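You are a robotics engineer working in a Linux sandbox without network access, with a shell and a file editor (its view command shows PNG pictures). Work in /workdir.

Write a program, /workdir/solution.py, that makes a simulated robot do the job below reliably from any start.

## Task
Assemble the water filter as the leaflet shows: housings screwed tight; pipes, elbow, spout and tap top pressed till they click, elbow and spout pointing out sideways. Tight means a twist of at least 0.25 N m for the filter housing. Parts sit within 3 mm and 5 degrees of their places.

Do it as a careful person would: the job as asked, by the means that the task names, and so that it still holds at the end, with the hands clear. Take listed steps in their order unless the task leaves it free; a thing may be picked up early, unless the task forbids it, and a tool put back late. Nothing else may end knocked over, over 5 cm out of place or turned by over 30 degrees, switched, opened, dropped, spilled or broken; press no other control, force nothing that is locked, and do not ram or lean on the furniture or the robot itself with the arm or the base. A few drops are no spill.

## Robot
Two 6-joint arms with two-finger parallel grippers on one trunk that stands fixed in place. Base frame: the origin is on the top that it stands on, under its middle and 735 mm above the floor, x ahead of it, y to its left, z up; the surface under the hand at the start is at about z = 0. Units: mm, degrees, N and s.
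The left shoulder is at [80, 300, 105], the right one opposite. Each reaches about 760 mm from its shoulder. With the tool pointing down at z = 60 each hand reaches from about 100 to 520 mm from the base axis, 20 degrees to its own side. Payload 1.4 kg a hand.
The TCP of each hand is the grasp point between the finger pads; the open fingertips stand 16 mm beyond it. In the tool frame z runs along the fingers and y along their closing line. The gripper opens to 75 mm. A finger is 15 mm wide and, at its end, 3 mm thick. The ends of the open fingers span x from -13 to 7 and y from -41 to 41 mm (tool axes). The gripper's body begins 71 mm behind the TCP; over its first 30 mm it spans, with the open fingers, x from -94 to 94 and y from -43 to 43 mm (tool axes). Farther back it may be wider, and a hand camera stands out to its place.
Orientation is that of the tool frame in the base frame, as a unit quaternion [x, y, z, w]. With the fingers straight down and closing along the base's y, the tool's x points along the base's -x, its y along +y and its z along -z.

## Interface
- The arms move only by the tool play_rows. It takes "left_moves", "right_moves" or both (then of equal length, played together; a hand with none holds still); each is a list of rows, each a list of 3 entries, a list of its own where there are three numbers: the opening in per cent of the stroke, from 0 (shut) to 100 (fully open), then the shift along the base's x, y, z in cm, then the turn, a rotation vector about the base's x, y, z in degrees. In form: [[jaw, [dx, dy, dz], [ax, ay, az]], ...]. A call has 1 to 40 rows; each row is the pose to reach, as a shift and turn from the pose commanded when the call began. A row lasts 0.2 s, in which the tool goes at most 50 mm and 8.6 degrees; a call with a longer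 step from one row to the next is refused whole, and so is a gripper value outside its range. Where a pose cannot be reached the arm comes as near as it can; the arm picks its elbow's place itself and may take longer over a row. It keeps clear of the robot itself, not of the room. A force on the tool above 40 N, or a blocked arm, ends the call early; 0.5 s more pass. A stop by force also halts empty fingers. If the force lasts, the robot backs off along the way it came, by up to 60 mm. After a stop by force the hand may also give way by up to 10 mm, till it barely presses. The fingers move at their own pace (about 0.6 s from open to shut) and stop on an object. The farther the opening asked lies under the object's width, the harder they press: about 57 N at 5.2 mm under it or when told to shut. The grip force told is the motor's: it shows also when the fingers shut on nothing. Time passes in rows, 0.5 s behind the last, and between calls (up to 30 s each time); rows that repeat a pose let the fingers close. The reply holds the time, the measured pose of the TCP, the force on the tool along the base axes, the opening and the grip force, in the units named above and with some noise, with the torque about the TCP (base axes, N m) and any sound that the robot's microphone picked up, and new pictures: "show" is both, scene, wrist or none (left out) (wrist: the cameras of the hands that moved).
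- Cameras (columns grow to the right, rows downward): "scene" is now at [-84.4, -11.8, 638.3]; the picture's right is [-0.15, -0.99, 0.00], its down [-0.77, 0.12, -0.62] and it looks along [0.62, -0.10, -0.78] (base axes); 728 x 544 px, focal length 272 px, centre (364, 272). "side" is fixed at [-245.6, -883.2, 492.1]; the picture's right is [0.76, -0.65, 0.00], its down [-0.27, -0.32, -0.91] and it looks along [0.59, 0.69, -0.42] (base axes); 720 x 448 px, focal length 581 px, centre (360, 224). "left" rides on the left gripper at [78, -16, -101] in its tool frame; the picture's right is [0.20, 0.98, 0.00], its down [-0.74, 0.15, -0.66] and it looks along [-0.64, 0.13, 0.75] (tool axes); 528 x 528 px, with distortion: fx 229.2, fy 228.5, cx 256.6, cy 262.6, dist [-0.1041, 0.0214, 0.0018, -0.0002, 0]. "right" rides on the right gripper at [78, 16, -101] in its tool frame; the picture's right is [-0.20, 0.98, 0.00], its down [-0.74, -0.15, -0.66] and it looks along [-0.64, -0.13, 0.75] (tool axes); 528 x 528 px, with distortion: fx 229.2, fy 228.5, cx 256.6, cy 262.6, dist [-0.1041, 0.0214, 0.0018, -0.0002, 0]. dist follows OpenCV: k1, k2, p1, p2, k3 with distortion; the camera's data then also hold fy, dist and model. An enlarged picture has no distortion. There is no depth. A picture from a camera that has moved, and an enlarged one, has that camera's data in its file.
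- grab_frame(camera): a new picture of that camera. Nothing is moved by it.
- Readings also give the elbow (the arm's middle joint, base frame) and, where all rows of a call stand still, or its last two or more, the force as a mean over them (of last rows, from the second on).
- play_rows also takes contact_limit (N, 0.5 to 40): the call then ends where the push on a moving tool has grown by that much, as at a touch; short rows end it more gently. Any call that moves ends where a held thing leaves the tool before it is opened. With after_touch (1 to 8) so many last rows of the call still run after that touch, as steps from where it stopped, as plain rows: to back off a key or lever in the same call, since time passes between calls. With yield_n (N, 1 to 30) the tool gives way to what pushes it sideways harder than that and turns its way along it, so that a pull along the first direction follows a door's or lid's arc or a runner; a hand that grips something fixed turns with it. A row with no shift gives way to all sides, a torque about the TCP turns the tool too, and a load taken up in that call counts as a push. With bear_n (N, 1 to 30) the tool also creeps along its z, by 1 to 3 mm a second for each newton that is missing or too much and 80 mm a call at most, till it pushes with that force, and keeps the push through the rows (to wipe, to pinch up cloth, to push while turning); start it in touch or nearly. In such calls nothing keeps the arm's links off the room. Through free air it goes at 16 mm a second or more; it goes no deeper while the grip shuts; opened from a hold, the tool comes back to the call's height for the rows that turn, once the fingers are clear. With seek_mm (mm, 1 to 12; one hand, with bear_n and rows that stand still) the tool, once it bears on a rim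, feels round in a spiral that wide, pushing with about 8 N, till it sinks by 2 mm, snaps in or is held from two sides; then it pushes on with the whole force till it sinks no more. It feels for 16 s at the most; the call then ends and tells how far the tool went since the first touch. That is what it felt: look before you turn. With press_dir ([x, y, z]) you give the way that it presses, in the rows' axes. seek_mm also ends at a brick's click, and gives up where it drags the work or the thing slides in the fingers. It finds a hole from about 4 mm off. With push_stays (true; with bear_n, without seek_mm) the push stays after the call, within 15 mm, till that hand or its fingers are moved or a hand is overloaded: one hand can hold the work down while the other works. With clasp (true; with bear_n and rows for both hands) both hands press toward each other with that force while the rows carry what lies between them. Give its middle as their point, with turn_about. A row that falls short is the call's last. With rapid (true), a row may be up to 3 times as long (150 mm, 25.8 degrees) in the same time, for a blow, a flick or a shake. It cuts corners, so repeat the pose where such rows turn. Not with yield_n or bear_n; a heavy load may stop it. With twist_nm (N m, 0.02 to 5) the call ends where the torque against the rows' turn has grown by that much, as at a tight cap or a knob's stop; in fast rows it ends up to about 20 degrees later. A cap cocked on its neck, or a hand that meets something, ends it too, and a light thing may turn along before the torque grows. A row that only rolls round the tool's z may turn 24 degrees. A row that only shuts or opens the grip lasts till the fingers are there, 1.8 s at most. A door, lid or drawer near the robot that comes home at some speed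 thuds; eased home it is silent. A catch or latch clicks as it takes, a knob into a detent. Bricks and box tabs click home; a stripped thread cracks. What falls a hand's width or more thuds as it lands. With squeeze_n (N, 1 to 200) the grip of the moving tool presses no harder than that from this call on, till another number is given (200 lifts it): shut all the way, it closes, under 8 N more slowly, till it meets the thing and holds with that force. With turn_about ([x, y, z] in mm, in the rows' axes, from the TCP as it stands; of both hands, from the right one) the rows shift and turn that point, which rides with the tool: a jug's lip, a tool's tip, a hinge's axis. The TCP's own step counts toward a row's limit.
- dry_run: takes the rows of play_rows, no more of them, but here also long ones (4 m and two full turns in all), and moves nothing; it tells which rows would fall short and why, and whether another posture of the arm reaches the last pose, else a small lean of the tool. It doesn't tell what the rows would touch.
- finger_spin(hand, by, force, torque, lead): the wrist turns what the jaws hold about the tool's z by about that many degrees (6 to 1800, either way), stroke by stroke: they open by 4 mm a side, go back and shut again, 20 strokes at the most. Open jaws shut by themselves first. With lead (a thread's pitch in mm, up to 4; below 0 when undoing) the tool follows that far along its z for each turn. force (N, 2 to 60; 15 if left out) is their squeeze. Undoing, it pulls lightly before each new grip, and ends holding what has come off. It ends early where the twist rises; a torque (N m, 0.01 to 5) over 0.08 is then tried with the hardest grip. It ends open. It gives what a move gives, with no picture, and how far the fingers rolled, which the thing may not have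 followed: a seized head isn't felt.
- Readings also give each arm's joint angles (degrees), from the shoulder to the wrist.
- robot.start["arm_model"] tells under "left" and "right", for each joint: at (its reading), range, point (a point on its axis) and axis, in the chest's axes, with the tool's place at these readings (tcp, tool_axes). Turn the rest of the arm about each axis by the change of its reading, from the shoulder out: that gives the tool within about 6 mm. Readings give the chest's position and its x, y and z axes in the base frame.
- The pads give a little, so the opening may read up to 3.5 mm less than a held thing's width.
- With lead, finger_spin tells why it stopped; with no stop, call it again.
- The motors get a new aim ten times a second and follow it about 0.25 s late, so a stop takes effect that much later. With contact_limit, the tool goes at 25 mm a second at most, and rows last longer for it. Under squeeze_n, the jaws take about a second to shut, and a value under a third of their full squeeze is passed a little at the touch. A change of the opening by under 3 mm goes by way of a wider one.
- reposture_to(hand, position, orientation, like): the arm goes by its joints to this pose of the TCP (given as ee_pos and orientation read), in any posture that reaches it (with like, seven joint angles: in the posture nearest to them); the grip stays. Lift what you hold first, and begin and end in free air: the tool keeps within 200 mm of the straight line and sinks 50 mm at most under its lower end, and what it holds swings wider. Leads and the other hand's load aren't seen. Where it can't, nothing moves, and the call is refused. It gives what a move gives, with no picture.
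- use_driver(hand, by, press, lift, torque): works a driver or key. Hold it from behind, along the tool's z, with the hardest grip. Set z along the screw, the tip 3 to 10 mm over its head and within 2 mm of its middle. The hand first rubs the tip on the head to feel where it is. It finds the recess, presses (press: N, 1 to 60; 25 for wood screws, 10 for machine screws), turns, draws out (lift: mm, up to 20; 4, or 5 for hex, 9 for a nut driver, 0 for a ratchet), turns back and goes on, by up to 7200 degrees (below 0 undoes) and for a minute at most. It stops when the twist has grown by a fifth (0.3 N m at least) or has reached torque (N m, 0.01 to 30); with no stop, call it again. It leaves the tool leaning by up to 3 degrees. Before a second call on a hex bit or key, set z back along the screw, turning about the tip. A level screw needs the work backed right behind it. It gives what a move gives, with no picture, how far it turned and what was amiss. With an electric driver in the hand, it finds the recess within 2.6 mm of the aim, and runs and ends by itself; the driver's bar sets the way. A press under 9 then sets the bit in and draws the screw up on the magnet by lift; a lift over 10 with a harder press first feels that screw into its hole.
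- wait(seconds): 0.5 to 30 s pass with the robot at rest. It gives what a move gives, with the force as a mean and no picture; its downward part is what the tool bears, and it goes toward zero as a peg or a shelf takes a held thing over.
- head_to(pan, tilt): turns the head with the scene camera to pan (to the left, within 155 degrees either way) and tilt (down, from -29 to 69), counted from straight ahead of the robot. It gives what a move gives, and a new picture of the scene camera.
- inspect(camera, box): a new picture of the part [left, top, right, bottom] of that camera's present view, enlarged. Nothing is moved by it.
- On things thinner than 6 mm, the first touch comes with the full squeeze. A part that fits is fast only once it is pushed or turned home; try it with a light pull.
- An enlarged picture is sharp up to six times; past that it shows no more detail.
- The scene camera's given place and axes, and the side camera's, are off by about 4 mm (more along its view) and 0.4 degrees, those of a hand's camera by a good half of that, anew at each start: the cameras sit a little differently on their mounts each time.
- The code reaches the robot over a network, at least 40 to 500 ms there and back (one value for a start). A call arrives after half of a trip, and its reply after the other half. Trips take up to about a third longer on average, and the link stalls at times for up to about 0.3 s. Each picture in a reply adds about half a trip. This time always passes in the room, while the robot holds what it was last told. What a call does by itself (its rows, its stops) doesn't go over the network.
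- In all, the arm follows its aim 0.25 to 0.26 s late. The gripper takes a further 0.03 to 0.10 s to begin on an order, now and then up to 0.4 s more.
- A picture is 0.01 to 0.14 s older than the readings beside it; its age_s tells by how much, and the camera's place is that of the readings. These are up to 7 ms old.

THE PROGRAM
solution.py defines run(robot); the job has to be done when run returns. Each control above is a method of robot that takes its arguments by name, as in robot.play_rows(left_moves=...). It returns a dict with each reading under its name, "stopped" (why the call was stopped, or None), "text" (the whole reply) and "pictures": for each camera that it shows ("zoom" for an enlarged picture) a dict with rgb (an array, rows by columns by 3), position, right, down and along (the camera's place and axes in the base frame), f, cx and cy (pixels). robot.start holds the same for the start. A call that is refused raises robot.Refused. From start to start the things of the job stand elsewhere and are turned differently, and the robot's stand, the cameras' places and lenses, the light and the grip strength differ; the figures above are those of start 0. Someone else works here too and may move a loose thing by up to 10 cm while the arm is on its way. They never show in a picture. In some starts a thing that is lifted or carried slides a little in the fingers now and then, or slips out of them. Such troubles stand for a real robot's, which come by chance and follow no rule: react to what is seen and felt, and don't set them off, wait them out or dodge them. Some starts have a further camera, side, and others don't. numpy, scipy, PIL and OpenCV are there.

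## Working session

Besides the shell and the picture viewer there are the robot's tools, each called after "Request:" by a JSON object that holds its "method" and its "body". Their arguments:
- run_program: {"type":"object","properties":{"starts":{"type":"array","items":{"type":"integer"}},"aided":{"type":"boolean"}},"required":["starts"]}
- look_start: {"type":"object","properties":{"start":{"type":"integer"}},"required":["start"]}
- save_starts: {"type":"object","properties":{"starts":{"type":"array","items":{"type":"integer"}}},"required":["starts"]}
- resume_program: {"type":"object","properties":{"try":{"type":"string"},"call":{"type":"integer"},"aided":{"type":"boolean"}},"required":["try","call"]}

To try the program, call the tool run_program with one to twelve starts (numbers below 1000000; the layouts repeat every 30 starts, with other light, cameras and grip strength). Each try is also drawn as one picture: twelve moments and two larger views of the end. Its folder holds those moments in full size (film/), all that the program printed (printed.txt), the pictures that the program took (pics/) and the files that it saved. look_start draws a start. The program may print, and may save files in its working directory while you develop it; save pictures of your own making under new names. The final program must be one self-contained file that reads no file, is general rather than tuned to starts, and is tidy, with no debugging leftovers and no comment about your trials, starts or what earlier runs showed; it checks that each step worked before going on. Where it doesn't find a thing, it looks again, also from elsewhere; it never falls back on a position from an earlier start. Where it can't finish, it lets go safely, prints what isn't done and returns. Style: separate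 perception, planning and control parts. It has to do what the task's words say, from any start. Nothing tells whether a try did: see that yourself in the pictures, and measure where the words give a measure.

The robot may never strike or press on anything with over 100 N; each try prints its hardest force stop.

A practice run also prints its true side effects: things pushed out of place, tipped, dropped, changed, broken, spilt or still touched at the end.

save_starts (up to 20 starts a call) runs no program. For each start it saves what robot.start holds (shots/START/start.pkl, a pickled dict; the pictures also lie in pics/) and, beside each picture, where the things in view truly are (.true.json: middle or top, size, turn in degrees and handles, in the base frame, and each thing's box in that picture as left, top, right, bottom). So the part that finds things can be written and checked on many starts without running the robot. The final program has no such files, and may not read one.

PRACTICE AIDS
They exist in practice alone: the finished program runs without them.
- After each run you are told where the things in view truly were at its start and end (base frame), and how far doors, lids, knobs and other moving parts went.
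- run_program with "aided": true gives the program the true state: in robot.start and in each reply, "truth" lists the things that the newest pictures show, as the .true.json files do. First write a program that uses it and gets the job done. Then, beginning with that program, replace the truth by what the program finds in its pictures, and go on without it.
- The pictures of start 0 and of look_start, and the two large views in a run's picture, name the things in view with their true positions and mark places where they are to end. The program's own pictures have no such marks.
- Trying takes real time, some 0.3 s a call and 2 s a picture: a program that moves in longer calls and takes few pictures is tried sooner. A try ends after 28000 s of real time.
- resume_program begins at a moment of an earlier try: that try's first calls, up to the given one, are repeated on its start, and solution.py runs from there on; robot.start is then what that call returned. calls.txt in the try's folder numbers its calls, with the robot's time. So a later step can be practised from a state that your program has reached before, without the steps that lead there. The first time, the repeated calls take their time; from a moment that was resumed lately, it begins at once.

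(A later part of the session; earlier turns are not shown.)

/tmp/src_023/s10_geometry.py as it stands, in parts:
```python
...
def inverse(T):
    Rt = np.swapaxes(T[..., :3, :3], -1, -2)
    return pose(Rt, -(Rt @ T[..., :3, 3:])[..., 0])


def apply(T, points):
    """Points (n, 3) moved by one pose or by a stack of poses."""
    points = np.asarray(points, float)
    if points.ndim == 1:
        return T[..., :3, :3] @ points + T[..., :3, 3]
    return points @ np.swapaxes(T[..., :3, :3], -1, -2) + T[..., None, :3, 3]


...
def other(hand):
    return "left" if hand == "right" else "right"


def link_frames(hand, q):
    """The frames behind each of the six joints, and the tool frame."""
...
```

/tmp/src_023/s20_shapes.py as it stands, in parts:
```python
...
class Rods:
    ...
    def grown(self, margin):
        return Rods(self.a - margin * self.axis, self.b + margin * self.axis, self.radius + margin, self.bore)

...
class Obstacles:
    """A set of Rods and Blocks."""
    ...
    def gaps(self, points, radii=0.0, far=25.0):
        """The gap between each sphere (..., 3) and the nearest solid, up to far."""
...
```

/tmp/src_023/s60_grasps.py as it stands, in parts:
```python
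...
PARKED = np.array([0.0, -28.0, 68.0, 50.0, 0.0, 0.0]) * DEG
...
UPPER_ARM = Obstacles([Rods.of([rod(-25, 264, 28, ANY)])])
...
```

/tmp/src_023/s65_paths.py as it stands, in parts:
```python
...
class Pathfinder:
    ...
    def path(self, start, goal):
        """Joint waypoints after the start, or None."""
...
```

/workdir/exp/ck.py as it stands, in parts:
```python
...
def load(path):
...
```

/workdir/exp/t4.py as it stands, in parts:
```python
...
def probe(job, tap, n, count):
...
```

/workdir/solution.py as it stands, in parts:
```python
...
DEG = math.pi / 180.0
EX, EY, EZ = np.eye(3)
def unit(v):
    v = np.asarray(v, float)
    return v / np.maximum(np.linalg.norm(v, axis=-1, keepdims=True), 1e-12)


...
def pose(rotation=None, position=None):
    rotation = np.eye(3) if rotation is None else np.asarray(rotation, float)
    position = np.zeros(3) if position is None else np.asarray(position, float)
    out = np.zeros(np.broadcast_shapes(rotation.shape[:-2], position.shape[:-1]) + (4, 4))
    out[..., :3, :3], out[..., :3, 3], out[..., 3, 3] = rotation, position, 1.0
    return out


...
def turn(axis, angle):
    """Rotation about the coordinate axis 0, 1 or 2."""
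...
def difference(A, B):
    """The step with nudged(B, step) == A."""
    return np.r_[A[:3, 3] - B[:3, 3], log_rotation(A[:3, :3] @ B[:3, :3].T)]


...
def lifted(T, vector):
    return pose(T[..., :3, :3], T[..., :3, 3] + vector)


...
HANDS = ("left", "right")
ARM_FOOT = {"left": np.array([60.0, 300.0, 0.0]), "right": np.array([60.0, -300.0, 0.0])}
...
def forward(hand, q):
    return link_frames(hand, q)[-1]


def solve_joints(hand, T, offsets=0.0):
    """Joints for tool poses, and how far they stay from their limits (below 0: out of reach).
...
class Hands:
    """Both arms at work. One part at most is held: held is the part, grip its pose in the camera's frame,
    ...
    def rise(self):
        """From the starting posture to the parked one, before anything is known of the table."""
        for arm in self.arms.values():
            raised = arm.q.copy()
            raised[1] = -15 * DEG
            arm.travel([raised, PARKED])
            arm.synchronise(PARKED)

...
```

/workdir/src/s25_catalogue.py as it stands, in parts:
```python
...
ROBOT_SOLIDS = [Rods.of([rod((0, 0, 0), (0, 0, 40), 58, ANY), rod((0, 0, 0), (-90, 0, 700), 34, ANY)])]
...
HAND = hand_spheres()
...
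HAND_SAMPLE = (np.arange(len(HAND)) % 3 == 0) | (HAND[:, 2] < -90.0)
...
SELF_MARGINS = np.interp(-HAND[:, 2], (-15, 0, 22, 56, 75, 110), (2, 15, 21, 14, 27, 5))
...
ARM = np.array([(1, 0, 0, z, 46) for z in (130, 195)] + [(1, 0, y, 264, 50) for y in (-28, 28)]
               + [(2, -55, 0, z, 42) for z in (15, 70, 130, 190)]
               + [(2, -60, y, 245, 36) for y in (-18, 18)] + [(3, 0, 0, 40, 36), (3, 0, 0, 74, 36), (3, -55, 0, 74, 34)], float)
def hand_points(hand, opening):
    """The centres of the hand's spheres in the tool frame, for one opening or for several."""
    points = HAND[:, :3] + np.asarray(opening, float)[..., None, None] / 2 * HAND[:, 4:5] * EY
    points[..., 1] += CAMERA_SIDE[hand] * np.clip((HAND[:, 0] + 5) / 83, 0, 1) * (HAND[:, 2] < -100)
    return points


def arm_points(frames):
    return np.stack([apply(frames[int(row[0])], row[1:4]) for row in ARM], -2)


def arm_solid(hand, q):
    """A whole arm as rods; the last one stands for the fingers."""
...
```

```bash
cd /workdir; cat src/s10_geometry.py | sed -n 100,191p; cat src/s50_calibration.py; ls exp/probe* runs/*/probe.pkl; cat exp/probe_an*.py | tail -60
```

```text
def angle_between(a, b):
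    return np.arccos(np.clip(np.sum(unit(a) * unit(b), -1), -1.0, 1.0))


def wrap(angle):
    return (angle + math.pi) % (2 * math.pi) - math.pi


def frame_along(z, x_hint=EX):
    """A rotation whose third column is z and whose first lies toward x_hint."""
    z = unit(z)
    x = x_hint - z * (z @ x_hint)
    if norm(x) < 1e-6:
        x = np.cross(z, EY if abs(z[1]) < 0.9 else EX)
    x = unit(x)
    return np.stack([x, np.cross(z, x), z], 1)


# ======================================================================================
# KINEMATICS: joints are (yaw, shoulder, elbow, pitch, swing, roll) in radians.
# ======================================================================================

HANDS = ("left", "right")
ARM_FOOT = {"left": np.array([60.0, 300.0, 0.0]), "right": np.array([60.0, -300.0, 0.0])}
LINKS = [(20.0, 0.0, 105.0), (0.0, 0.0, 264.0), (-60.0, 0.0, 245.0), (0.0, 0.0, 74.0), (0.0, 0.0, 0.0)]
WRIST_TO_TCP = np.array([44.0, 0.0, 166.3])
LINK_MASSES = [(1, (0, 0, 132), 1.3), (2, (-50, 0, 130), 1.0), (3, (0, 0, 50), 0.45), (4, (0, 0, 10), 0.4), (5, (0, 0, 80), 0.7)]
JOINT_AXES = (2, 1, 1, 1, 0, 2)
JOINT_LOW = np.array([-145.0, -88.0, 2.0, -88.0, -88.0, -118.0]) * DEG
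JOINT_HIGH = np.array([145.0, 118.0, 175.0, 88.0, 88.0, 118.0]) * DEG


def other(hand):
    return "left" if hand == "right" else "right"


def link_frames(hand, q):
    """The frames behind each of the six joints, and the tool frame."""
    q = np.asarray(q, float)
    frames = [pose(position=ARM_FOOT[hand]) @ turn(2, q[..., 0])]
    for k in range(1, 6):
        frames.append(frames[-1] @ (pose(position=LINKS[k - 1]) @ turn(JOINT_AXES[k], q[..., k])))
    return frames + [frames[-1] @ pose(position=WRIST_TO_TCP)]


def forward(hand, q):
    return link_frames(hand, q)[-1]


def solve_joints(hand, T, offsets=0.0):
    """Joints for tool poses, and how far they stay from their limits (below 0: out of reach).
    offsets: by how much the joints truly stand beyond their readings."""
    R = T[..., :3, :3]
    wrist = T[..., :3, 3] - R @ WRIST_TO_TCP - ARM_FOOT[hand]
    yaw = np.arctan2(wrist[..., 1], wrist[..., 0])
    M = turn(2, -yaw)[..., :3, :3] @ R
    pitch = np.arctan2(M[..., 0, 2], M[..., 2, 2])
    swing = np.arcsin(np.clip(-M[..., 1, 2], -1.0, 1.0))
    roll = np.arctan2(M[..., 1, 0], M[..., 1, 1])
    radius = np.hypot(wrist[..., 0], wrist[..., 1])
    out = radius - LINKS[0][0] - LINKS[3][2] * np.sin(pitch)
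    up = wrist[..., 2] - LINKS[0][2] - LINKS[3][2] * np.cos(pitch)
    upper, fore = LINKS[1][2], math.hypot(LINKS[2][0], LINKS[2][2])
    cosine = (out ** 2 + up ** 2 - upper ** 2 - fore ** 2) / (2 * upper * fore)
    bend = np.arccos(np.clip(cosine, -1.0, 1.0))
    shoulder = np.arctan2(out, up) - np.arctan2(fore * np.sin(bend), upper + fore * np.cos(bend))
    elbow = bend + math.atan2(-LINKS[2][0], LINKS[2][2])
    q = np.stack([yaw, shoulder, elbow, wrap(pitch - shoulder - elbow), swing, roll], -1) - offsets
    bend = np.where(cosine < 1.0, np.minimum(bend, bend + q[..., 2] - elbow), 0.0)
    margin = np.minimum(q - JOINT_LOW, JOINT_HIGH - q).min(-1)
    margin = np.minimum(margin, np.minimum(bend - 14 * DEG, (radius - 60.0) / 200.0))
    return q, np.minimum(margin, (76 * DEG - np.abs(swing)))


def joint_effects(hand, q, point):
    """How a point that rides with the tool moves (mm) and turns for each joint's motion: 6 x 6."""
    frames = link_frames(hand, q)
    axes = np.array([frame[:3, axis] for frame, axis in zip(frames, JOINT_AXES)])
    return np.c_[np.cross(axes, point - np.array([frame[:3, 3] for frame in frames[:6]])), axes].T


def gravity_torques(hand, q):
    """The torque (N m) that the arm's own weight puts on each joint."""
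    frames, torques = link_frames(hand, q), np.zeros(6)
    for link, centre, mass in LINK_MASSES:
        lift = joint_effects(hand, q, apply(frames[link], centre))[2]
        torques[:link + 1] -= 9.81e-3 * mass * lift[:link + 1]
    return torques


def pose_from_reading(reading, hand):
    return pose(Rotation.from_quat(reading[hand + "_orientation"]).as_matrix(), reading[hand + "_ee_pos"])
from s40_finding import *  #DEV

# ======================================================================================
# PERCEPTION, CALIBRATION: where the hands truly are, learnt from what their cameras see.
# ======================================================================================

# For each arm, means and standard deviations in degrees and millimetres, six of each:
# zero offsets, flex per N m, play, gear errors, local errors, the arm's footing, the camera's mount.
ARM_ERRORS = np.array([
    [(0, 0.55, 0.3, 0, 0, 0), (1.1,) * 6],
    [(0, 0.02, 0.14, 0.15, 0.14, 0), (0.001, 0.08, 0.1, 0.2, 0.2, 0.001)],
    [(-0.25, -0.04, 0, 0, 0, -0.14), (0.07,) * 6],
    [(0, 0, 0, 0, -0.3, 0), (0.3,) * 6],
    [(0,) * 6, (0.1, 0.1, 0.12, 0.15, 0.15, 0.15)],
    [(0, 0, 0, 0, -0.6, 0), (7, 7, 2.5, 0.6, 0.8, 0.3)],
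    [(0,) * 6, (2, 2, 2, 0.25, 0.25, 0.25)]], float)
MIDDLE_POSTURE = np.array([0.0, 0.0, 1.6, 1.0, 0.0, 0.0])
USUAL_TORQUES = np.array([0.0, 4.7, 5.6, 0.0, 0.0, 0.0])
CAMERA_AT = {hand: np.array([78.2, side, -100.3]) for hand, side in CAMERA_SIDE.items()}


def spread(shift_mm, turn_deg):
    """The covariance of a pose step."""
    return np.linalg.inv(information(shift_mm, turn_deg))


class Calibration:
    """A Kalman filter over the errors of both arms and the pose of the base.
    A posture is (joint readings, by how many degrees the motors' aims lead them)."""

    def __init__(self):
        count = ARM_ERRORS[:, 0].size
        self.slots = {hand: np.arange(count) + k * count for k, hand in enumerate(HANDS)}
        self.base_slots = np.arange(6) + 2 * count
        self.state = np.r_[np.tile(ARM_ERRORS[:, 0].ravel(), 2), np.zeros(6)]
        self.covariance = np.diag(np.r_[np.tile(ARM_ERRORS[:, 1].ravel(), 2), np.zeros(6)] ** 2)
        self.seen_from = {hand: np.zeros(6) for hand in HANDS}

    def errors(self, hand):
        return self.state[self.slots[hand]].reshape(-1, 6)

    def local_share(self, hand, q):
        """How much of the error last seen still holds in another posture."""
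        return math.exp(-norm(q - self.seen_from[hand]) / 0.6)

    def joint_errors(self, hand, posture, errors):
        q, lead = posture
        causes = np.array([np.ones(6), gravity_torques(hand, q) - USUAL_TORQUES, np.clip(lead, -1.0, 1.0),
                           np.sin(q - MIDDLE_POSTURE), np.full(6, self.local_share(hand, q))])
        return DEG * np.sum(errors[..., :5, :] * causes, -2)

    def footing(self, hand):
        return small_moves(self.errors(hand)[5], ARM_FOOT[hand])

    def mount(self, hand):
        """The frame that the camera is truly fixed in, relative to the tool."""
        return small_moves(self.errors(hand)[6], CAMERA_AT[hand])

    def tool(self, hand, posture):
        return self.footing(hand) @ forward(hand, posture[0] + self.joint_errors(hand, posture, self.errors(hand)))

    def joints_for(self, hand, T, lead=np.zeros(6)):
        """The readings at which the tool truly has a pose."""
        q = true = solve_joints(hand, inverse(self.footing(hand)) @ T)[0]
        for _ in range(3):
            q = true - self.joint_errors(hand, (q, lead), self.errors(hand))
        return q

    def kinematics(self, hand):
        return Kinematics(hand, self.footing(hand), DEG * self.errors(hand)[0])

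    def place_view(self, view, hand, posture):
        view.T = self.tool(hand, posture) @ self.mount(hand) @ inverse(forward(hand, posture[0])) @ view.told

    def sensitivity(self, hand, posture, point):
        """How a thing at a point seems to shift and turn for each of the filter's unknowns."""
        count, h = len(self.slots[hand]), 1e-3
        errors = self.errors(hand) + h * np.r_[np.zeros((1, count)), np.eye(count)].reshape(count + 1, -1, 6)
        frames = (small_moves(errors[:, 5], ARM_FOOT[hand]) @ forward(hand, posture[0] + self.joint_errors(hand, posture, errors))
                  @ small_moves(errors[:, 6], CAMERA_AT[hand]))
        moves = frames[0] @ inverse(frames[1:])
        slopes = np.zeros((6, len(self.state)))
        slopes[:, self.slots[hand]] = np.c_[apply(moves, point) - point, log_rotation(moves[:, :3, :3])].T / h
        return slopes

    def move_on(self, hand, q):
        """Lets the local errors fade on the way to a new posture."""
        share, slots = self.local_share(hand, q), self.slots[hand][24:30]
        self.state[slots] *= share
        self.covariance[slots] *= share
        self.covariance[:, slots] *= share
        self.covariance[slots, slots] += (1 - share ** 2) * ARM_ERRORS[4, 1] ** 2
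        self.seen_from[hand] = q

    def loosen_base(self, shift_mm, turn_deg):
        self.covariance[np.ix_(self.base_slots, self.base_slots)] += spread(shift_mm, turn_deg)

    def expect(self, hand, posture, point, own_spread=None):
        """Before a fit: the sensitivity, and how firmly the thing is expected where it is thought to be.
        Without a spread of its own, the thing is the base."""
        slopes = self.sensitivity(hand, posture, point)
        if own_spread is None:
            slopes[:, self.base_slots], own_spread = np.eye(6), 0.0
        return slopes, np.linalg.inv(slopes @ self.covariance @ slopes.T + own_spread + spread(0.15, 0.04))

    def learn(self, slopes, firmness, surprise, gained):
        """After a fit: takes in by how much it moved the thing. Returns the step of the base."""
        gain = self.covariance @ slopes.T @ firmness
        self.state += gain @ surprise
        self.covariance -= gain @ (np.linalg.inv(firmness) - np.linalg.inv(firmness + gained)) @ gain.T
        step = self.state[self.base_slots].copy()
        self.state[self.base_slots] = 0.0
        return step


class Kinematics:
    """One arm with its lasting errors, good for many poses at once."""

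    def __init__(self, hand, footing, offsets):
        self.hand, self.footing, self.offsets = hand, footing, offsets

    def solve(self, T):
        return solve_joints(self.hand, inverse(self.footing) @ T, self.offsets)

    def frames(self, q):
        return [self.footing @ frame for frame in link_frames(self.hand, q + self.offsets)]

    def tool(self, q):
        return self.footing @ forward(self.hand, q + self.offsets)
exp/probe.py
exp/probe2.py
exp/probe3.py
exp/probe_an.py
exp/probe_an2.py
exp/probe_an3.py
runs/011_start1/probe.pkl
runs/016_start1/probe.pkl
runs/016_start10/probe.pkl
runs/016_start14/probe.pkl
runs/016_start15/probe.pkl
runs/016_start17/probe.pkl
runs/016_start2/probe.pkl
runs/016_start6/probe.pkl
runs/016_start7/probe.pkl
for own in (True,False):
    R=[r for r in rows if r[0]==own]; print('own' if own else 'other',len(R))
    for lo in range(-32,8,4):
        s=[r[1] for r in R if lo<=r[2]<lo+4]; print(f'  score {lo}: {sum(s)}/{len(s)}',end='')
    print()
    for name,k in (('foot',3),('plate',4),('upper',5),('otherarm',6),('arm-arm',7)):
        print('  ',name,' '.join(f"{lo}:{sum(r[1] for r in R if lo<=r[k]<lo+4)}/{sum(1 for r in R if lo<=r[k]<lo+4)}" for lo in range(-24,32,4)))
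print(collections.Counter(re.sub(r'[-\d.]+','#',r[8])[:170] for r in rows if not r[1]).most_common(4))
pickle.dump(rows,open('/tmp/rows.pkl','wb'))
import sys; sys.path.insert(0,'/workdir/src')
import pickle,glob,re,collections
from s65_paths import *
E=sum((pickle.load(open(f,'rb')) for f in glob.glob('/workdir/runs/016_start*/probe.pkl')),[])
G={'tip':HAND[:,2]>-12,'fin':(HAND[:,2]<=-12)&(HAND[:,4]!=0),'body':(HAND[:,2]==-75),'motor':(HAND[:,2]<-76)&(HAND[:,0]<-30),'cam':(HAND[:,2]<-76)&(HAND[:,0]>-30)}
X=[];Y=[];names=[]
for h,q,jaw,kind,pos,score,text in E:
    if h!=min(HANDS,key=lambda k:norm(ARM_FOOT[k]-pos)): continue
    q=np.array(q,float); f=link_frames(h,q); pts=apply(f[6],hand_points(h,jaw*.75)); ap=arm_points(f)
    foot=Obstacles([Rods.of([rod(ARM_FOOT[h],ARM_FOOT[h]+(0,0,70),46,ANY)])]); plate=Obstacles([Block.box(ARM_FOOT[h]+(-38,-105,-5),ARM_FOOT[h]+(42,105,8))])
    up=Obstacles([Rods.of([rod(-75,264,50,ANY)])]); own=apply(inverse(f[1]),pts)
    x=[];names=[]
    for n,m in G.items():
        for on,o,p in (('foot',foot,pts),('plate',plate,pts),('up',up,own)): x.append(o.gaps(p[m],HAND[m,3],far=99).min()); names.append(n+'-'+on)
    x.append(up.gaps(apply(inverse(f[1]),ap[-3:]),ARM[-3:,4],far=99).min()); names.append('wrist-up')
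    x.append(-q[2]/DEG+175); names.append('elbow')
    X.append(x); Y.append('every row is in reach' in text)
    if not Y[-1] and 'body' not in text: print(text[:150])
X=np.array(X);Y=np.array(Y); th=np.full(X.shape[1],-99.)
for it in range(6):
    for k in range(len(th)):
        best=None
        for t in [-99]+list(np.arange(-30,50,1.0)):
            tt=th.copy(); tt[k]=t; p=(X>tt).all(1); c=2*(p&~Y).sum()+(~p&Y).sum()
            if best is None or c<best[0]: best=(c,t)
        th[k]=best[1]
p=(X>th).all(1); print({n:t for n,t in zip(names,th) if t>-99},'false ok',(p&~Y).sum(),'false no',(~p&Y).sum(),'of',len(Y))
for k,n in enumerate(names): print(n,'min in ok',np.sort(X[Y,k])[[0,3,10,30]].round(0))
import sys; sys.path.insert(0,'/workdir/src')
import pickle,glob,re,collections
from s65_paths import *
E=sum((pickle.load(open(f,'rb')) for f in glob.glob('/workdir/runs/016_start*/probe.pkl')),[])
X=[];Y=[];S=[]
for h,q,jaw,kind,pos,score,text in E:
    n=min(HANDS,key=lambda k:norm(ARM_FOOT[k]-pos))
    q=np.array(q,float); f=link_frames(h,q); pts=apply(f[6],hand_points(h,jaw*.75))
    foot=Obstacles([Rods.of([rod(ARM_FOOT[n],ARM_FOOT[n]+(0,0,70),46,ANY)])]); plate=Obstacles([Block.box(ARM_FOOT[n]+(-38,-105,-5),ARM_FOOT[n]+(42,105,8))])
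    up=Obstacles([Rods.of([rod(-25,264,46,ANY)])]); own=apply(inverse(f[1]),pts); oth=Obstacles([arm_solid(other(h),PARKED)])
    X.append([o.gaps(p,HAND[:,3],far=99) for o,p in ((foot,pts),(plate,pts),(up,own),(oth,pts))]); Y.append('every row is in reach' in text); S.append(score)
X=np.array(X);Y=np.array(Y);S=np.array(S)
knots=(-15,0,22,56,75,110)
def gap(p): 
    m=np.interp(-HAND[:,2],knots,p[:6]); return (X-m-np.array([p[6],0,p[7],p[8]])[:,None]).min((1,2))
def cost(p):
    g=gap(p); return (np.where(Y,1,2)/(1+np.exp(np.clip(np.where(Y,g,-g)/1.5,-30,30)))).sum()
p=np.array([8,10,18,22,28,20,0,-20,0.])
for it in range(8):
    for k in range(9): p[k]=min(p[k]+np.arange(-8,9.),key=lambda v:cost(np.r_[p[:k],v,p[k+1:]])-1e-3*v)
g=gap(p); print(p,'false ok',((g>0)&~Y).sum(),'false no',((g<=0)&Y).sum(),'old',((S>0)&~Y).sum(),((S<=0)&Y).sum())
for p in ([8,10,18,22,28,20,0,-20,0.],[6,10,18,22,24,20,0,-22,0.],[6,10,18,22,24,14,0,-30,0.]):
    g=gap(np.array(p)); print(p,'false ok',((g>0)&~Y).sum(),'false no',((g<=0)&Y).sum(),[f"{lo}:{Y[(g>=lo)&(g<lo+2)].sum()}/{((g>=lo)&(g<lo+2)).sum()}" for lo in range(-8,8,2)])
```

```bash
cd /workdir; grep -h "out of reach" runs/02[123]_start*/log.txt | sed 's/.*TEXT [0-9]* (//; s/row [0-9]*//g; s/approached as far as the arm can//' | cut -c1-140 | sort | uniq -c | sort -rn | head -60 | awk '{$1=$1};1' | sed 's/hand out of reach, : (://' | cut -c1-120; cat exp/probe2.py | head -40
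cat > exp/pa4.py <<'E'
import sys; sys.path.insert(0,'/workdir/src')
import pickle,glob,re,collections
from s65_paths import *
E=sum((pickle.load(open(f,'rb')) for f in glob.glob('/workdir/runs/016_start*/probe.pkl')),[])
R=[]
for h,q,jaw,kind,pos,score,text in E:
    q=np.array(q,float); f=link_frames(h,q); pts=apply(f[6],hand_points(h,jaw*.75)); own=apply(inverse(f[1]),pts)
    body=Obstacles(s.grown(-4.0) if isinstance(s, Rods) else s for s in ROBOT_SOLIDS + [arm_solid(other(h),PARKED)])
    r=HAND[:,3]+SELF_MARGINS; u=UPPER_ARM.gaps(own,r,far=99)
    R.append(('every row is in reach' in text,min(body.gaps(pts,r,far=99).min(),body.gaps(arm_points(f),ARM[:,4]+15,far=99).min()),u.min(),u[HAND_SAMPLE].min()))
R=np.array(R,float); print(len(R))
for name,g,oth in (('body',R[:,1],R[:,2]),('upper',R[:,2],R[:,1]),('sample',R[:,3],R[:,1]),('all',np.minimum(R[:,1],R[:,2]),R[:,0]*0+99)):
    print(name,' '.join(f"{lo}:{int(R[m,0].sum())}/{m.sum()}" for lo in range(-12,20,2) for m in [(g>=lo)&(g<lo+2)&(oth>max(lo+3,4))]))
E
python3 exp/pa4.py
```

```text
5 right  the arm would meet the robot's body; short by 4.0 mm and 1.0 degrees))
3 left  the arm would meet the robot's body; short by 6.0 mm and 0.0 degrees))
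2 right  the arm can't take that pose from this posture; short by 0.0 mm and 4.0 degrees))
2 left  the arm would meet the robot's body; short by 8.0 mm and 3.0 degrees))
2 left  the arm would meet the robot's body; short by 7.0 mm and 2.0 degrees))
2 left  the arm would meet the robot's body; short by 6.0 mm and 1.0 degrees))
2 left  the arm would meet the robot's body; short by 4.0 mm and 0.0 degrees))
2 left  the arm would meet the robot's body; short by 3.0 mm and 0.0 degrees))
2 left  the arm would meet the robot's body; short by 21.0 mm and 4.0 degrees))
2 left  the arm would meet the robot's body; short by 2.0 mm and 3.0 degrees))
1 right  the arm would meet the robot's body; short by 9.0 mm and 2.0 degrees))
1 right  the arm would meet the robot's body; short by 7.0 mm and 1.0 degrees))
1 right  the arm would meet the robot's body; short by 5.0 mm and 1.0 degrees))
1 right  the arm would meet the robot's body; short by 4.0 mm and 0.0 degrees))
1 right  the arm would meet the robot's body; short by 3.0 mm and 1.0 degrees))
1 right  the arm would meet the robot's body; short by 3.0 mm and 0.0 degrees))
1 right  the arm would meet the other arm; short by 8.0 mm and 0.0 degrees))
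1 right  the arm would meet the other arm; short by 5.0 mm and 0.0 degrees))
1 right  the arm would meet the other arm; short by 4.0 mm and 0.0 degrees))
1 right  the arm would meet the other arm; short by 13.0 mm and 2.0 degrees))
1 right  joint 6 at its end (1 is at the shoulder); short by 4.0 mm and 2.0 degrees))
1 right  joint 6 at its end (1 is at the shoulder); short by 3.0 mm and 0.0 degrees))
1 left  the arm would meet the robot's body; short by 6.0 mm and 3.0 degrees))
1 left  the arm would meet the robot's body; short by 6.0 mm and 2.0 degrees))
1 left  the arm would meet the robot's body; short by 5.0 mm and 1.0 degrees))
1 left  the arm would meet the robot's body; short by 5.0 mm and 0.0 degrees))
1 left  the arm would meet the robot's body; short by 4.0 mm and 7.0 degrees))
1 left  the arm would meet the robot's body; short by 4.0 mm and 2.0 degrees))
1 left  the arm would meet the robot's body; short by 3.0 mm and 1.0 degrees))
1 left  the arm would meet the robot's body; short by 2.0 mm and 4.0 degrees))
1 left  the arm would meet the robot's body; short by 10.0 mm and 2.0 degrees))
1 left  the arm would meet the other arm; short by 9.0 mm and 1.0 degrees))
1 left  the arm would meet the other arm; short by 17.0 mm and 2.0 degrees))
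1 left  the arm can't take that pose from this posture; short by 0.0 mm and 5.0 degrees))
1 left  the arm can't take that pose from this posture; short by 0.0 mm and 4.0 degrees))
from probe import *
for hand,rows,t in D:
    m=re.search(r'\(row (\d+): ([^;]*);',t)
    if not m: continue
    k=int(m.group(1))-2; o=parts(hand,rows[k]); g=min(v[0] for v in o.values())
    if g>11: print(hand,k,round(g),(rows[k+1]/DEG).round(),m.group(2)[:34],{n:round(v[0]) for n,v in o.items() if v[0]<100})
import json,glob
for run in ('010_start7',):
    f=sorted(glob.glob(f'/workdir/runs/{run}/pics/*.json'))[-1]; j=json.load(open(f)); print(f,list(j)[:12])
    C=pose(np.stack([j['right'],j['down'],j['along']],1),j['position'])
    M=pose(np.array([[-.2,.98,0],[-.74,-.15,-.66],[-.64,-.13,.75]]).T,(78,16,-101))
    T=C@inverse(M); u,_,vt=np.linalg.svd(T[:3,:3]); T[:3,:3]=u@vt
    for dz in (0,-14,-25):
        q=solve_joints('right',lifted(T,dz*EZ))[0]; print((q/DEG).round(),T[:3,3].round(),{n:round(v[0]) for n,v in parts('right',q).items()})
1052
body -12:1/34 -10:2/20 -8:7/41 -6:10/29 -4:14/38 -2:17/33 0:29/34 2:30/36 4:36/36 6:26/29 8:25/25 10:31/32 12:19/20 14:19/19 16:23/23 18:14/14
upper -12:0/0 -10:0/0 -8:0/0 -6:4/4 -4:0/1 -2:1/1 0:1/1 2:1/1 4:7/7 6:4/4 8:5/5 10:10/10 12:1/1 14:4/4 16:6/6 18:7/7
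sample -12:0/0 -10:0/0 -8:0/0 -6:4/4 -4:0/1 -2:1/1 0:1/1 2:1/1 4:7/7 6:4/4 8:5/5 10:10/10 12:1/1 14:4/4 16:6/6 18:7/7
all -12:2/41 -10:6/31 -8:8/53 -6:14/37 -4:19/44 -2:22/39 0:34/39 2:33/39 4:47/47 6:30/33 8:32/32 10:44/45 12:24/25 14:25/25 16:32/32 18:24/24
```

```bash
cd /workdir/exp; python3 sc.py; grep -e "  leg" -e "out of reach" -e glide -e gripped ../runs/023_start66/log.txt | awk '/138\./{p=1} p' | head -40 | cut -c1-150 | sed 's/hand out of reach, approached as far as the arm can//'
```

```text
023_start66 [[-0.7  0.  -0.4 -1.8 -2.1 -2.1]
 [-1.7 -1.4 -0.4 -0.2 -0.1 -0.1]]
5.5 tilt 15 z [-0.2  0.1 -1. ] x [-0.9  0.3  0.3] back 27.0
     grasp [ 10.7 -14.6 144.9  65.3  -6.4  32.1] upper -2 H-9,-75 foot 3 H0,-22 plate 5 H0,5
     off [  9.4 -15.8 139.2  72.2  -6.1  30.8] upper -3 H0,-22 foot 11 H2,-10 plate 27 H-18,-1
6.4 tilt 14 z [-0.  -0.2 -1. ] x [-0.1 -1.   0.2] back 27.0
     grasp [ 59.8 -12.6 143.   65.3   7.9 -22. ] plate 2 H-18,-1 upper 8 H-9,-75 foot 11 H0,-22
     off [ 60.7 -13.8 137.4  72.1   7.7 -21.2] upper 6 H0,-22 foot 19 H2,-10 plate 28 H-18,-1
20.5 tilt 15 z [-0.2  0.1 -1. ] x [-0.9  0.3  0.3] back 27.0
     grasp [ 10.7 -14.6 144.9  65.3  -6.4  32.1] upper -2 H-9,-75 foot 3 H0,-22 plate 5 H0,5
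     off [  9.4 -15.8 139.2  72.2  -6.1  30.8] upper -3 H0,-22 foot 11 H2,-10 plate 27 H-18,-1
21.4 tilt 14 z [-0.  -0.2 -1. ] x [-0.1 -1.   0.2] back 27.0
     grasp [ 59.8 -12.6 143.   65.3   7.9 -22. ] plate 2 H-18,-1 upper 8 H-9,-75 foot 11 H0,-22
     off [ 60.7 -13.8 137.4  72.1   7.7 -21.2] upper 6 H0,-22 foot 19 H2,-10 plate 28 H-18,-1
35.5 tilt 15 z [-0.2  0.1 -1. ] x [-0.9  0.3  0.3] back 27.0
     grasp [ 10.7 -14.6 144.9  65.3  -6.4  32.1] upper -2 H-9,-75 foot 3 H0,-22 plate 5 H0,5
     off [  9.4 -15.8 139.2  72.2  -6.1  30.8] upper -3 H0,-22 foot 11 H2,-10 plate 27 H-18,-1
022_start36 [[ -0.8   0.1  -0.5  -1.7  -2.1  -2.3]
 [-11.3  -2.4  -0.5  -0.3  -0.2  -0.1]]
6.6 tilt 23 z [-0.3  0.2 -0.9] x [-0.8  0.5  0.4] back 27.0
     grasp [  2.4  -8.3 144.4  66.7 -10.5  34. ] upper -1 H-9,-75 foot -0 H0,-22 plate 4 H-7,-1
     off [  0.5  -9.2 138.7  73.6  -9.8  32.2] upper -3 H0,-22 foot 9 H0,-22 plate 25 H-18,-1
12.0 tilt 8 z [-0.1 -0.1 -1. ] x [-0.3 -0.9  0.1] back 27.0
     grasp [ 52.3 -18.8 144.7  64.2   3.9 -18.9] plate 3 H-18,-1 upper 4 H-9,-75 foot 11 H0,-22
     off [ 52.6 -20.1 139.1  71.1   3.9 -18.6] upper 4 H0,-22 foot 17 H2,-10 plate 30 H-18,-1
13.2 tilt 15 z [ 0.  -0.2 -1. ] x [ 0.2 -0.9  0.3] back 27.0
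     grasp [ 68.5 -15.9 145.4  65.7   9.7 -31.9] upper -5 H-9,-75 foot 2 H0,-22 plate 3 H-18,-1
     off [ 69.8 -17.  139.7  72.6   9.4 -30.7] upper -4 H0,-22 foot 10 H0,-22 plate 29 H-18,-1
21.6 tilt 23 z [-0.3  0.2 -0.9] x [-0.8  0.5  0.4] back 27.0
     grasp [  2.4  -8.3 144.4  66.7 -10.5  34. ] upper -1 H-9,-75 foot -0 H0,-22 plate 4 H-7,-1
     off [  0.5  -9.2 138.7  73.6  -9.8  32.2] upper -3 H0,-22 foot 9 H0,-22 plate 25 H-18,-1
27.0 tilt 8 z [-0.1 -0.1 -1. ] x [-0.3 -0.9  0.1] back 27.0
     grasp [ 52.3 -18.8 144.7  64.2   3.9 -18.9] plate 3 H-18,-1 upper 4 H-9,-75 foot 11 H0,-22
     off [ 52.6 -20.1 139.1  71.1   3.9 -18.6] upper 4 H0,-22 foot 17 H2,-10 plate 30 H-18,-1
  leg left 6.68 final tilt 15 > 16 w 32.00 at [138.6 359.5 11.8] [call 253 t 525 cpu 65 mem 324]
  leg left 12.53 final tilt 23 > 23 w 32.00 at [138.3 361.8 11.9] [call 255 t 535 cpu 66 mem 324]
   TEXT 258 (left : row 6 (row 6: the arm would meet the robot's body; short by 4.0 mm and 0.0 degr
  leg left 12.09 stop tilt 8 > 8 w 32.00 at [138.2 359.5 12.1] [call 272 t 552 cpu 69 mem 324]
   glide [2.83 0.35 -1.92] dq [0.30 0.15 0.24 0.87 0.33 0.35]
   TEXT 276 (left : row 4 (row 4: the arm would meet the robot's body; short by 10.0 mm and 2.0 deg
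  leg left 13.31 stop tilt 15 > 15 w 32.00 at [138.0 361.5 12.0] [call 290 t 572 cpu 72 mem 324]
   TEXT 291 (left : row 35 (row 35: the arm would meet the robot's body; short by 6.0 mm and 2.0 de
  leg left 15.13 final tilt 23 > 23 w 32.00 at [138.0 361.5 12.0] [call 305 t 591 cpu 74 mem 324]
   TEXT 308 (left : row 6 (row 6: the arm would meet the robot's body; short by 6.0 mm and 0.0 degr
  leg left 17.09 stop tilt 8 > 8 w 32.00 at [138.2 359.5 12.1] [call 323 t 608 cpu 77 mem 324]
   glide [1.47 0.11 1.42] dq [0.05 0.01 -0.34 -0.23 0.23 0.30]
   TEXT 327 (left : row 1 (row 1: the arm would meet the robot's body; short by 3.0 mm and 1.0 degr
  leg left 18.43 stop tilt 15 > 15 w 32.00 at [138.1 361.2 11.9] [call 341 t 628 cpu 81 mem 324]
   TEXT 342 (left : row 35 (row 35: the arm would meet the robot's body; short by 8.0 mm and 3.0 de
  leg left 20.15 final tilt 23 > 23 w 32.00 at [138.1 361.2 11.9] [call 356 t 647 cpu 83 mem 324]
   TEXT 357 (left : row 17 (row 17: the arm would meet the robot's body; short by 6.0 mm and 1.0 de
  leg left 22.09 stop tilt 7 > 8 w 32.00 at [138.1 361.2 11.9] [call 371 t 661 cpu 85 mem 324]
   TEXT 375 (left : row 5 (row 5: the arm would meet the robot's body; short by 3.0 mm and 0.0 degr
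  leg left 23.83 stop tilt 15 > 15 w 32.00 at [138.2 361.2 11.3] [call 389 t 680 cpu 89 mem 324]
   TEXT 390 (left : row 35 (row 35: the arm would meet the robot's body; short by 7.0 mm and 2.0 de
  leg left 25.12 final tilt 23 > 23 w 32.00 at [138.2 361.2 11.3] [call 404 t 699 cpu 91 mem 324]
   TEXT 407 (left : row 6 (row 6: the arm would meet the robot's body; short by 6.0 mm and 0.0 degr
  leg left 27.11 stop tilt 0 > 0 w 32.00 at [138.3 359.6 12.0] [call 421 t 720 cpu 95 mem 324]
   TEXT 422 (left : row 16 (row 16: the arm would meet the robot's body; short by 7.0 mm and 2.0 de
  leg left 28.44 stop tilt 15 > 15 w 32.00 at [138.3 359.6 12.0] [call 436 t 736 cpu 98 mem 324]
   TEXT 437 (left : row 35 (row 35: the arm would meet the robot's body; short by 8.0 mm and 3.0 de
  leg left 30.42 final tilt 22 > 23 w 32.00 at [138.3 359.6 12.0] [call 451 t 755 cpu 100 mem 324]
   TEXT 452 (left : row 17 (row 17: the arm would meet the robot's body; short by 5.0 mm and 1.0 de
  leg left 1.79 final tilt 45 > 45 w 54.80 at [363.0 187.1 73.3] [call 466 t 769 cpu 103 mem 324]
   glide [-2.38 4.22 -1.05] dq [0.02 -0.32 0.28 -0.64 -0.79 0.08]
   glide [2.06 0.75 -0.49] dq [0.34 0.42 -0.25 0.15 0.28 0.12]
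   glide [-0.37 0.16 -0.52] dq [-0.03 -0.12 0.26 0.24 0.01 0.31]
   gripped 54.60 of 54.80
   glide [-1.40 -1.16 0.68] dq [0.06 0.18 0.21 0.24 0.41 0.14]
   glide [1.71 2.21 -0.45] dq [-0.23 0.10 0.19 0.01 -0.01 0.08]
   glide [-0.08 -0.67 2.41] dq [0.09 -0.09 -0.64 -0.53 -0.21 -0.16]
   glide [0.41 0.89 0.85] dq [0.04 0.31 0.25 0.47 -0.06 0.07]
   glide [-0.33 -0.44 -1.73] dq [-0.04 0.10 0.51 0.35 -0.03 -0.01]
   glide [0.25 -0.36 -0.42] dq [0.04 -0.21 -0.19 -0.19 0.25 0.03]
```

```bash
cd /workdir; tail -48 runs/016_start1/solution.py | grep -n -A32 "def probe" | cut -c1-220; grep -l dry_run exp/*.py; cat build.py
```

```text
exp/e2.py
exp/t3.py
exp/t4.py
"""python3 build.py dev|final : writes solution.py"""
import sys,glob,re
dev=sys.argv[1]=='dev'; out=[]
for f in sorted(glob.glob('/workdir/src/s[0-9]*.py')):
    lines=open(f).read().split('\n')
    lines=[l for l in lines if not re.match(r'from s\d+_\w+ import \*',l)]
    if dev: lines=[("import sys; sys.path.insert(0,'/workdir/src'); "+l) if l.startswith('from devlog') else l for l in lines]
    else: lines=[l for l in lines if not l.rstrip().endswith('#DEV')]
    out.append('\n'.join(lines).strip('\n'))
text='\n\n\n'.join(out)+'\n'
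if dev:
    text="import os\nfor _k in ('OMP','OPENBLAS'): os.environ[_k+'_NUM_THREADS']='1'\n"+text+"cv2.setNumThreads(1)\n"
    for extra in sys.argv[2:]: text+='\n'+open(extra).read()
compile(text,'solution.py','exec'); open('/workdir/solution.py','w').write(text); print(len(text.split('\n')),'lines')
```

```bash
cd /workdir; cat exp/t4.py | cut -c1-200
```

```text
import ctypes, fcntl, random, traceback
ctypes.CDLL('libc.so.6').mallopt(-3, 1 << 20)
_survey = Eyes.survey
def _locked(self, *a, **k):
    files = [open(f'/tmp/survey{i}.lock', 'w') for i in range(4)]
    for f in files:
        try: fcntl.flock(f, fcntl.LOCK_EX | fcntl.LOCK_NB); break
        except OSError: pass
    else: fcntl.flock(random.choice(files), fcntl.LOCK_EX)
    try: return _survey(self, *a, **k)
    finally: [f.close() for f in files]
Eyes.survey = _locked
def things(tap):
    t = tap.truth
    if t is None: return []
    if isinstance(t, dict): t = t.get('things', None) or sum([v['things'] if isinstance(v, dict) else v for v in t.values() if isinstance(v, (dict, list))], [])
    return [e for e in t if isinstance(e, dict) and 'centre' in e]
def verdict(job, tap):
    seen = {}
    for x in (-130, 0, 135):
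        job.eyes.scene_zoom(apply(job.world.base, np.array(list(itertools.product((x - 45, x + 45), (-70, 60), (0, 110))))))
        seen.update({(e['name'], tuple(e['centre'])): e for e in things(tap)})
    base = [e for e in seen.values() if e['name'] == 'filter base']
    if not base: return log('no truth', str(tap.truth)[:300])
    B = pose(position=base[0]['centre']) @ turn(2, base[0]['yaw'] * DEG)
    log('TRUTH base', base[0]['centre'], base[0]['yaw'], base[0]['tilt'], '|', ' | '.join(f"{e['name'].split()[-1][:5]} {apply(inverse(B), np.array(e['centre'])).round().astype(int).tolist()} y{wrap((
def steps(job, tap, order):
    failed, t0 = [], tap.time
    for k in order:
        kind, place = STEPS[k]
        log("STEP", k, kind.name, now()); checkpoint(job, globals())
        tap.deadline = min(tap.time + (260 if kind in (HOUSING, ELBOW, SPOUT) or k == 0 else 170), t0 + 2500)
        try: done = job.fit(kind, place)
        except TimeoutError: done = False
        except Exception: done = False; log(traceback.format_exc())
        if not done:
            failed.append(k); log("FAILED", k); tap.deadline = tap.time + 90
            try: job.leave()
            except Exception: log(traceback.format_exc()); break
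            if len(failed) > 2 or tap.time > t0 + 2500: break
    tap.deadline = 1e9
    job.leave()
    log("END", now()); print('failed', failed, 'last', k)

import pickle
def ticket():
    with open('/tmp/ticket','a+') as f:
        fcntl.flock(f, fcntl.LOCK_EX); f.write('x'); f.flush(); f.seek(0); return len(f.read()) - 1
def probe(job, tap, n, count):
    rng = np.random.default_rng(n); W = World(shift(450, 0, 12)); W.set_base(shift(650, 0, 48.7)); out = []
    class A:
        def __init__(s, h): s.hand, s.q = h, PARKED
        def kinematics(s): return Kinematics(s.hand, np.eye(4), np.zeros(6))
    arms = {h: A(h) for h in HANDS}
    while len(out) < count:
        kind = [TRIM, GUIDE, SEDIMENT, TAP][rng.integers(4)]; side = rng.choice([-1, 1])
        T = shift(rng.uniform(125, 180), side * rng.uniform(225, 385), 0.0); p = Part(kind, T); W.parts = [p]
        R = Router(W, arms, p, None, slack=1.0)
        for h, o in R.first.items():
            if not len(o.ids): continue
            some = rng.permutation(len(o.ids))[:500]; tools = o.tool(some); g = o.grasps.subset(o.ids[some]); a = o.around
            pts = apply(tools, hand_points(h, opening_for(g.width))); rad = HAND[:, 3] + HAND[:, 5]
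            ok = a.floors.gaps(pts + BRUSH[:, None] * EZ, rad).min(1) > -1
            score = np.where(ok, np.minimum(a.hand_gaps(tools, opening_for(g.width)), a.arm_gaps(o.q[some].astype(float)) - 5), -99)
            for k in np.argsort(-score)[:12][::4]:
                if not -32 < score[k] < 6: continue
                arm = job.arms[h]; q = solve_joints(h, tools[k])[0]; up = q.copy(); up[1] -= 0.35; up[2] -= 0.25 * (q[2] > 2)
                qs = np.r_[np.linspace(PARKED, up, 9)[1:], np.linspace(up, q, 5)[1:]]
                jaw = float(opening_for(g.width[k])) / 0.75
                moves = [[jaw, (d[:3] / 10).tolist(), (d[3:] / DEG).tolist()] for d in (difference(M, forward(h, PARKED)) for M in forward(h, qs))]
                try: r = tap._r.dry_run(**{h + '_moves': moves})
                except tap.Refused as e: r = {'text': 'REFUSED ' + str(e)}
                out.append((h, q, jaw, kind.name, T[:3, 3], score[k], r['text'][:700]))
    pickle.dump(out, open('probe.pkl', 'wb'))
def told(job, tap, part, label):
    job.eyes.scene_zoom(part.middle + np.array(list(itertools.product((-12, 12), repeat=3))))
    th = things(tap); base = [e for e in th if e['name'] == 'filter base']
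    log('TOLD', label, [(e['name'][-9:], e['centre'], e['yaw'], e['tilt']) for e in th if e['name'] == 'filter base' or e['name'].split()[-1] in part.kind.name], 'believed', math.atan2(job.world.base[
def via_holder(job, kind):
    orig, hands = Router.add_stops, job.hands
    def only(self):
        for socket in self.world.sockets(self.kind):
            if not self.world.over_base(socket[:3, 3]) and set(self.world.intruders(self.kind, socket)) <= {self.part}:
                for yaw in [0.0] if kind is PIPE else np.arange(12) * 30 * DEG:
                    options = {hand: self.seat_options(hand, socket @ turn(2, yaw)) for hand in HANDS}
                    self.stops.append([options, options])
    Router.add_stops = only
    try:
        route = job.cheapest([(p, None) for p in job.world.loose(kind)], 0.0); log('VIA', kind.name, route is not None, now())
        if route:
            part, _, leg = route; hands.pick(part, hands.approach(part, leg, None)); leg = job.onward(None)
            if leg.seated:
                hands.seat(leg); hands.let_go(); told(job, job.robot, part, 'holder')
                job.hidden = [p for p in job.world.loose(kind) if p is not part]
                for p in job.hidden: p.misses = 1
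    finally: Router.add_stops = orig
    return True
def run(robot):
    n = ticket(); tap = Tap(robot); job = Job(tap); job.begin(52.0); hands = job.hands
    for arm in job.arms.values(): hands.park(arm)
    try: probe(job, tap, n, 130)
    except Exception: log(traceback.format_exc())
    offset = [8, 15, 30, -12, -8, 20, -25, 45][n % 8] * DEG; log('OFFSET', offset / DEG)
    for k in (14, 16): STEPS[k] = (STEPS[k][0], STEPS[k][1] @ turn(2, offset))
    seat = hands.seat
    def seat_and_twist(leg):
        seat(leg)
        if leg.final and hands.held.kind in (ELBOW, SPOUT):
            arm, part = hands.holder, hands.held; arm.relax(); frame = job.world.base @ hands.place; part.T = hands.held_pose()
            told(job, tap, part, 'clicked'); start = arm.tool
            try: arm.follow(frame @ turn(2, np.linspace(0, -offset, 8)[1:]) @ inverse(frame) @ arm.tool)
            except Trouble as e: log('twist trouble', e)
            log('TWISTED', difference(arm.tool, start)[3:] / DEG, arm.width, arm.heard); arm.relax(); told(job, tap, part, 'twisted')
    Hands.seat_plain = Hands.seat; hands.__dict__['seat'] = seat_and_twist
    global checkpoint
    checkpoint = lambda *a: None
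    for kind, order in ((PIPE, [12]), (ELBOW, [14, 15, 16])):
        tap.deadline = tap.time + 120
        try:
            if not job.attempt(via_holder, job, kind): job.attempt(job.recover)
        except TimeoutError: pass
        except Exception: log(traceback.format_exc())
        steps(job, tap, order)
    for p in job.world.parts:
        if p.place is not None: told(job, tap, p, 'end')
```

```bash
cd /workdir; cat > exp/t5.py <<'E'
import pickle
def selfgap(h, q, opening):
    f = link_frames(h, q); pts = apply(f[6], hand_points(h, opening)); r = HAND[:, 3] + SELF_MARGINS
    g = np.minimum(BODY[h].gaps(pts, r, far=99).min(-1), BODY[h].gaps(arm_points(f), ARM[:, 4] + 15, far=99).min(-1))
    return np.minimum(g, UPPER_ARM.gaps(apply(inverse(f[1]) @ f[6], hand_points(h, opening)), r, far=99).min(-1))
BODY = {h: Obstacles(s.grown(-4.0) if isinstance(s, Rods) else s for s in ROBOT_SOLIDS + [arm_solid(other(h), PARKED)]) for h in HANDS}
def cases(rng):
    while True:
        h = HANDS[rng.integers(2)]; s = 1 if h == 'left' else -1; mode = rng.choice(3, p=(.66, .17, .17)); n = 300
        if mode == 0: a, r = rng.uniform(-2, 2, n), rng.uniform(60, 190, n); P = ARM_FOOT[h] + np.c_[r * np.cos(a), r * np.sin(a), 5 + 190 * rng.uniform(0, 1, n) ** 2]
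        elif mode == 1: P = np.c_[rng.uniform(40, 200, n), rng.uniform(-120, 120, n), 5 + 190 * rng.uniform(0, 1, n) ** 2]
        else: P = np.c_[rng.uniform(90, 330, n), -s * rng.uniform(120, 400, n), 5 + 250 * rng.uniform(0, 1, n) ** 2]
        T = pose(position=P) @ turn(2, rng.uniform(0, 6.28, n)) @ turn(1, math.pi - rng.uniform(0, 65, n) * DEG) @ turn(2, rng.uniform(0, 6.28, n))
        q, m = solve_joints(h, T); opening = rng.uniform(15, 75)
        ok = (m > 3 * DEG) & (apply(T, hand_points(h, opening))[..., 2].min(1) > 0)
        if not ok.any(): continue
        T, q = T[ok], q[ok]; g = selfgap(h, q, opening)
        for k in np.nonzero((g < -3) & (g > -22))[0][:2]:
            for _ in range(6):
                d = unit(rng.normal(size=3) + EZ * .5) * 55; line = lifted(T[k], np.linspace(1, 0, 22)[:, None] * d); qs, m = solve_joints(h, line)
                if m.min() < 3 * DEG or selfgap(h, qs[:1], opening)[0] < 20: continue
                up = qs[0].copy(); up[1] -= .3; up[2] -= .35 * (up[2] > 2)
                pre = np.r_[np.linspace(PARKED, up, 11)[1:], np.linspace(up, qs[0], 5)[1:-1]]
                if selfgap(h, pre, opening).min() < 16 or solve_joints(h, forward(h, pre))[1].min() < 0: continue
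                yield h, np.r_[pre, qs], opening; break
def run(robot):
    hands = Hands(robot); hands.rise(); out = []; import time; t0 = time.time()
    for h, qs, opening in cases(np.random.default_rng(int(robot.start['left_ee_pos'][0] * 10))):
        moves = [[opening / .75, (d[:3] / 10).tolist(), (d[3:] / DEG).tolist()] for d in (difference(M, forward(h, PARKED)) for M in forward(h, qs))]
        try: r = robot.dry_run(**{h + '_moves': moves})
        except robot.Refused as e: r = {'text': 'REFUSED ' + str(e)}
        out.append((h, qs, opening, r['text'][:900]))
        if len(out) >= 600 or time.time() - t0 > 240: break
    pickle.dump(out, open('probe.pkl', 'wb')); print(len(out), out[0][3][:300])
E
python3 build.py dev exp/t5.py; cd exp; timeout 100 python3 -c "
import sys,time; sys.path.insert(0,'/workdir')
from solution import *
t=time.time(); c=cases(np.random.default_rng(0))
for i in range(20): h,qs,o=next(c)
print(time.time()-t,h,qs.shape,selfgap(h,qs,o).round())"
```

```text
3692 lines
0.16544747352600098 left (35, 6) [ 92.  90.  89.  88.  87.  86.  84.  83.  78.  73.  86.  74.  51.  27.
  25.  23.  20.  18.  15.  13.  11.   8.   6.   4.   1.  -1.  -3.  -6.
  -8. -10. -12. -14. -16. -18. -20.]
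```

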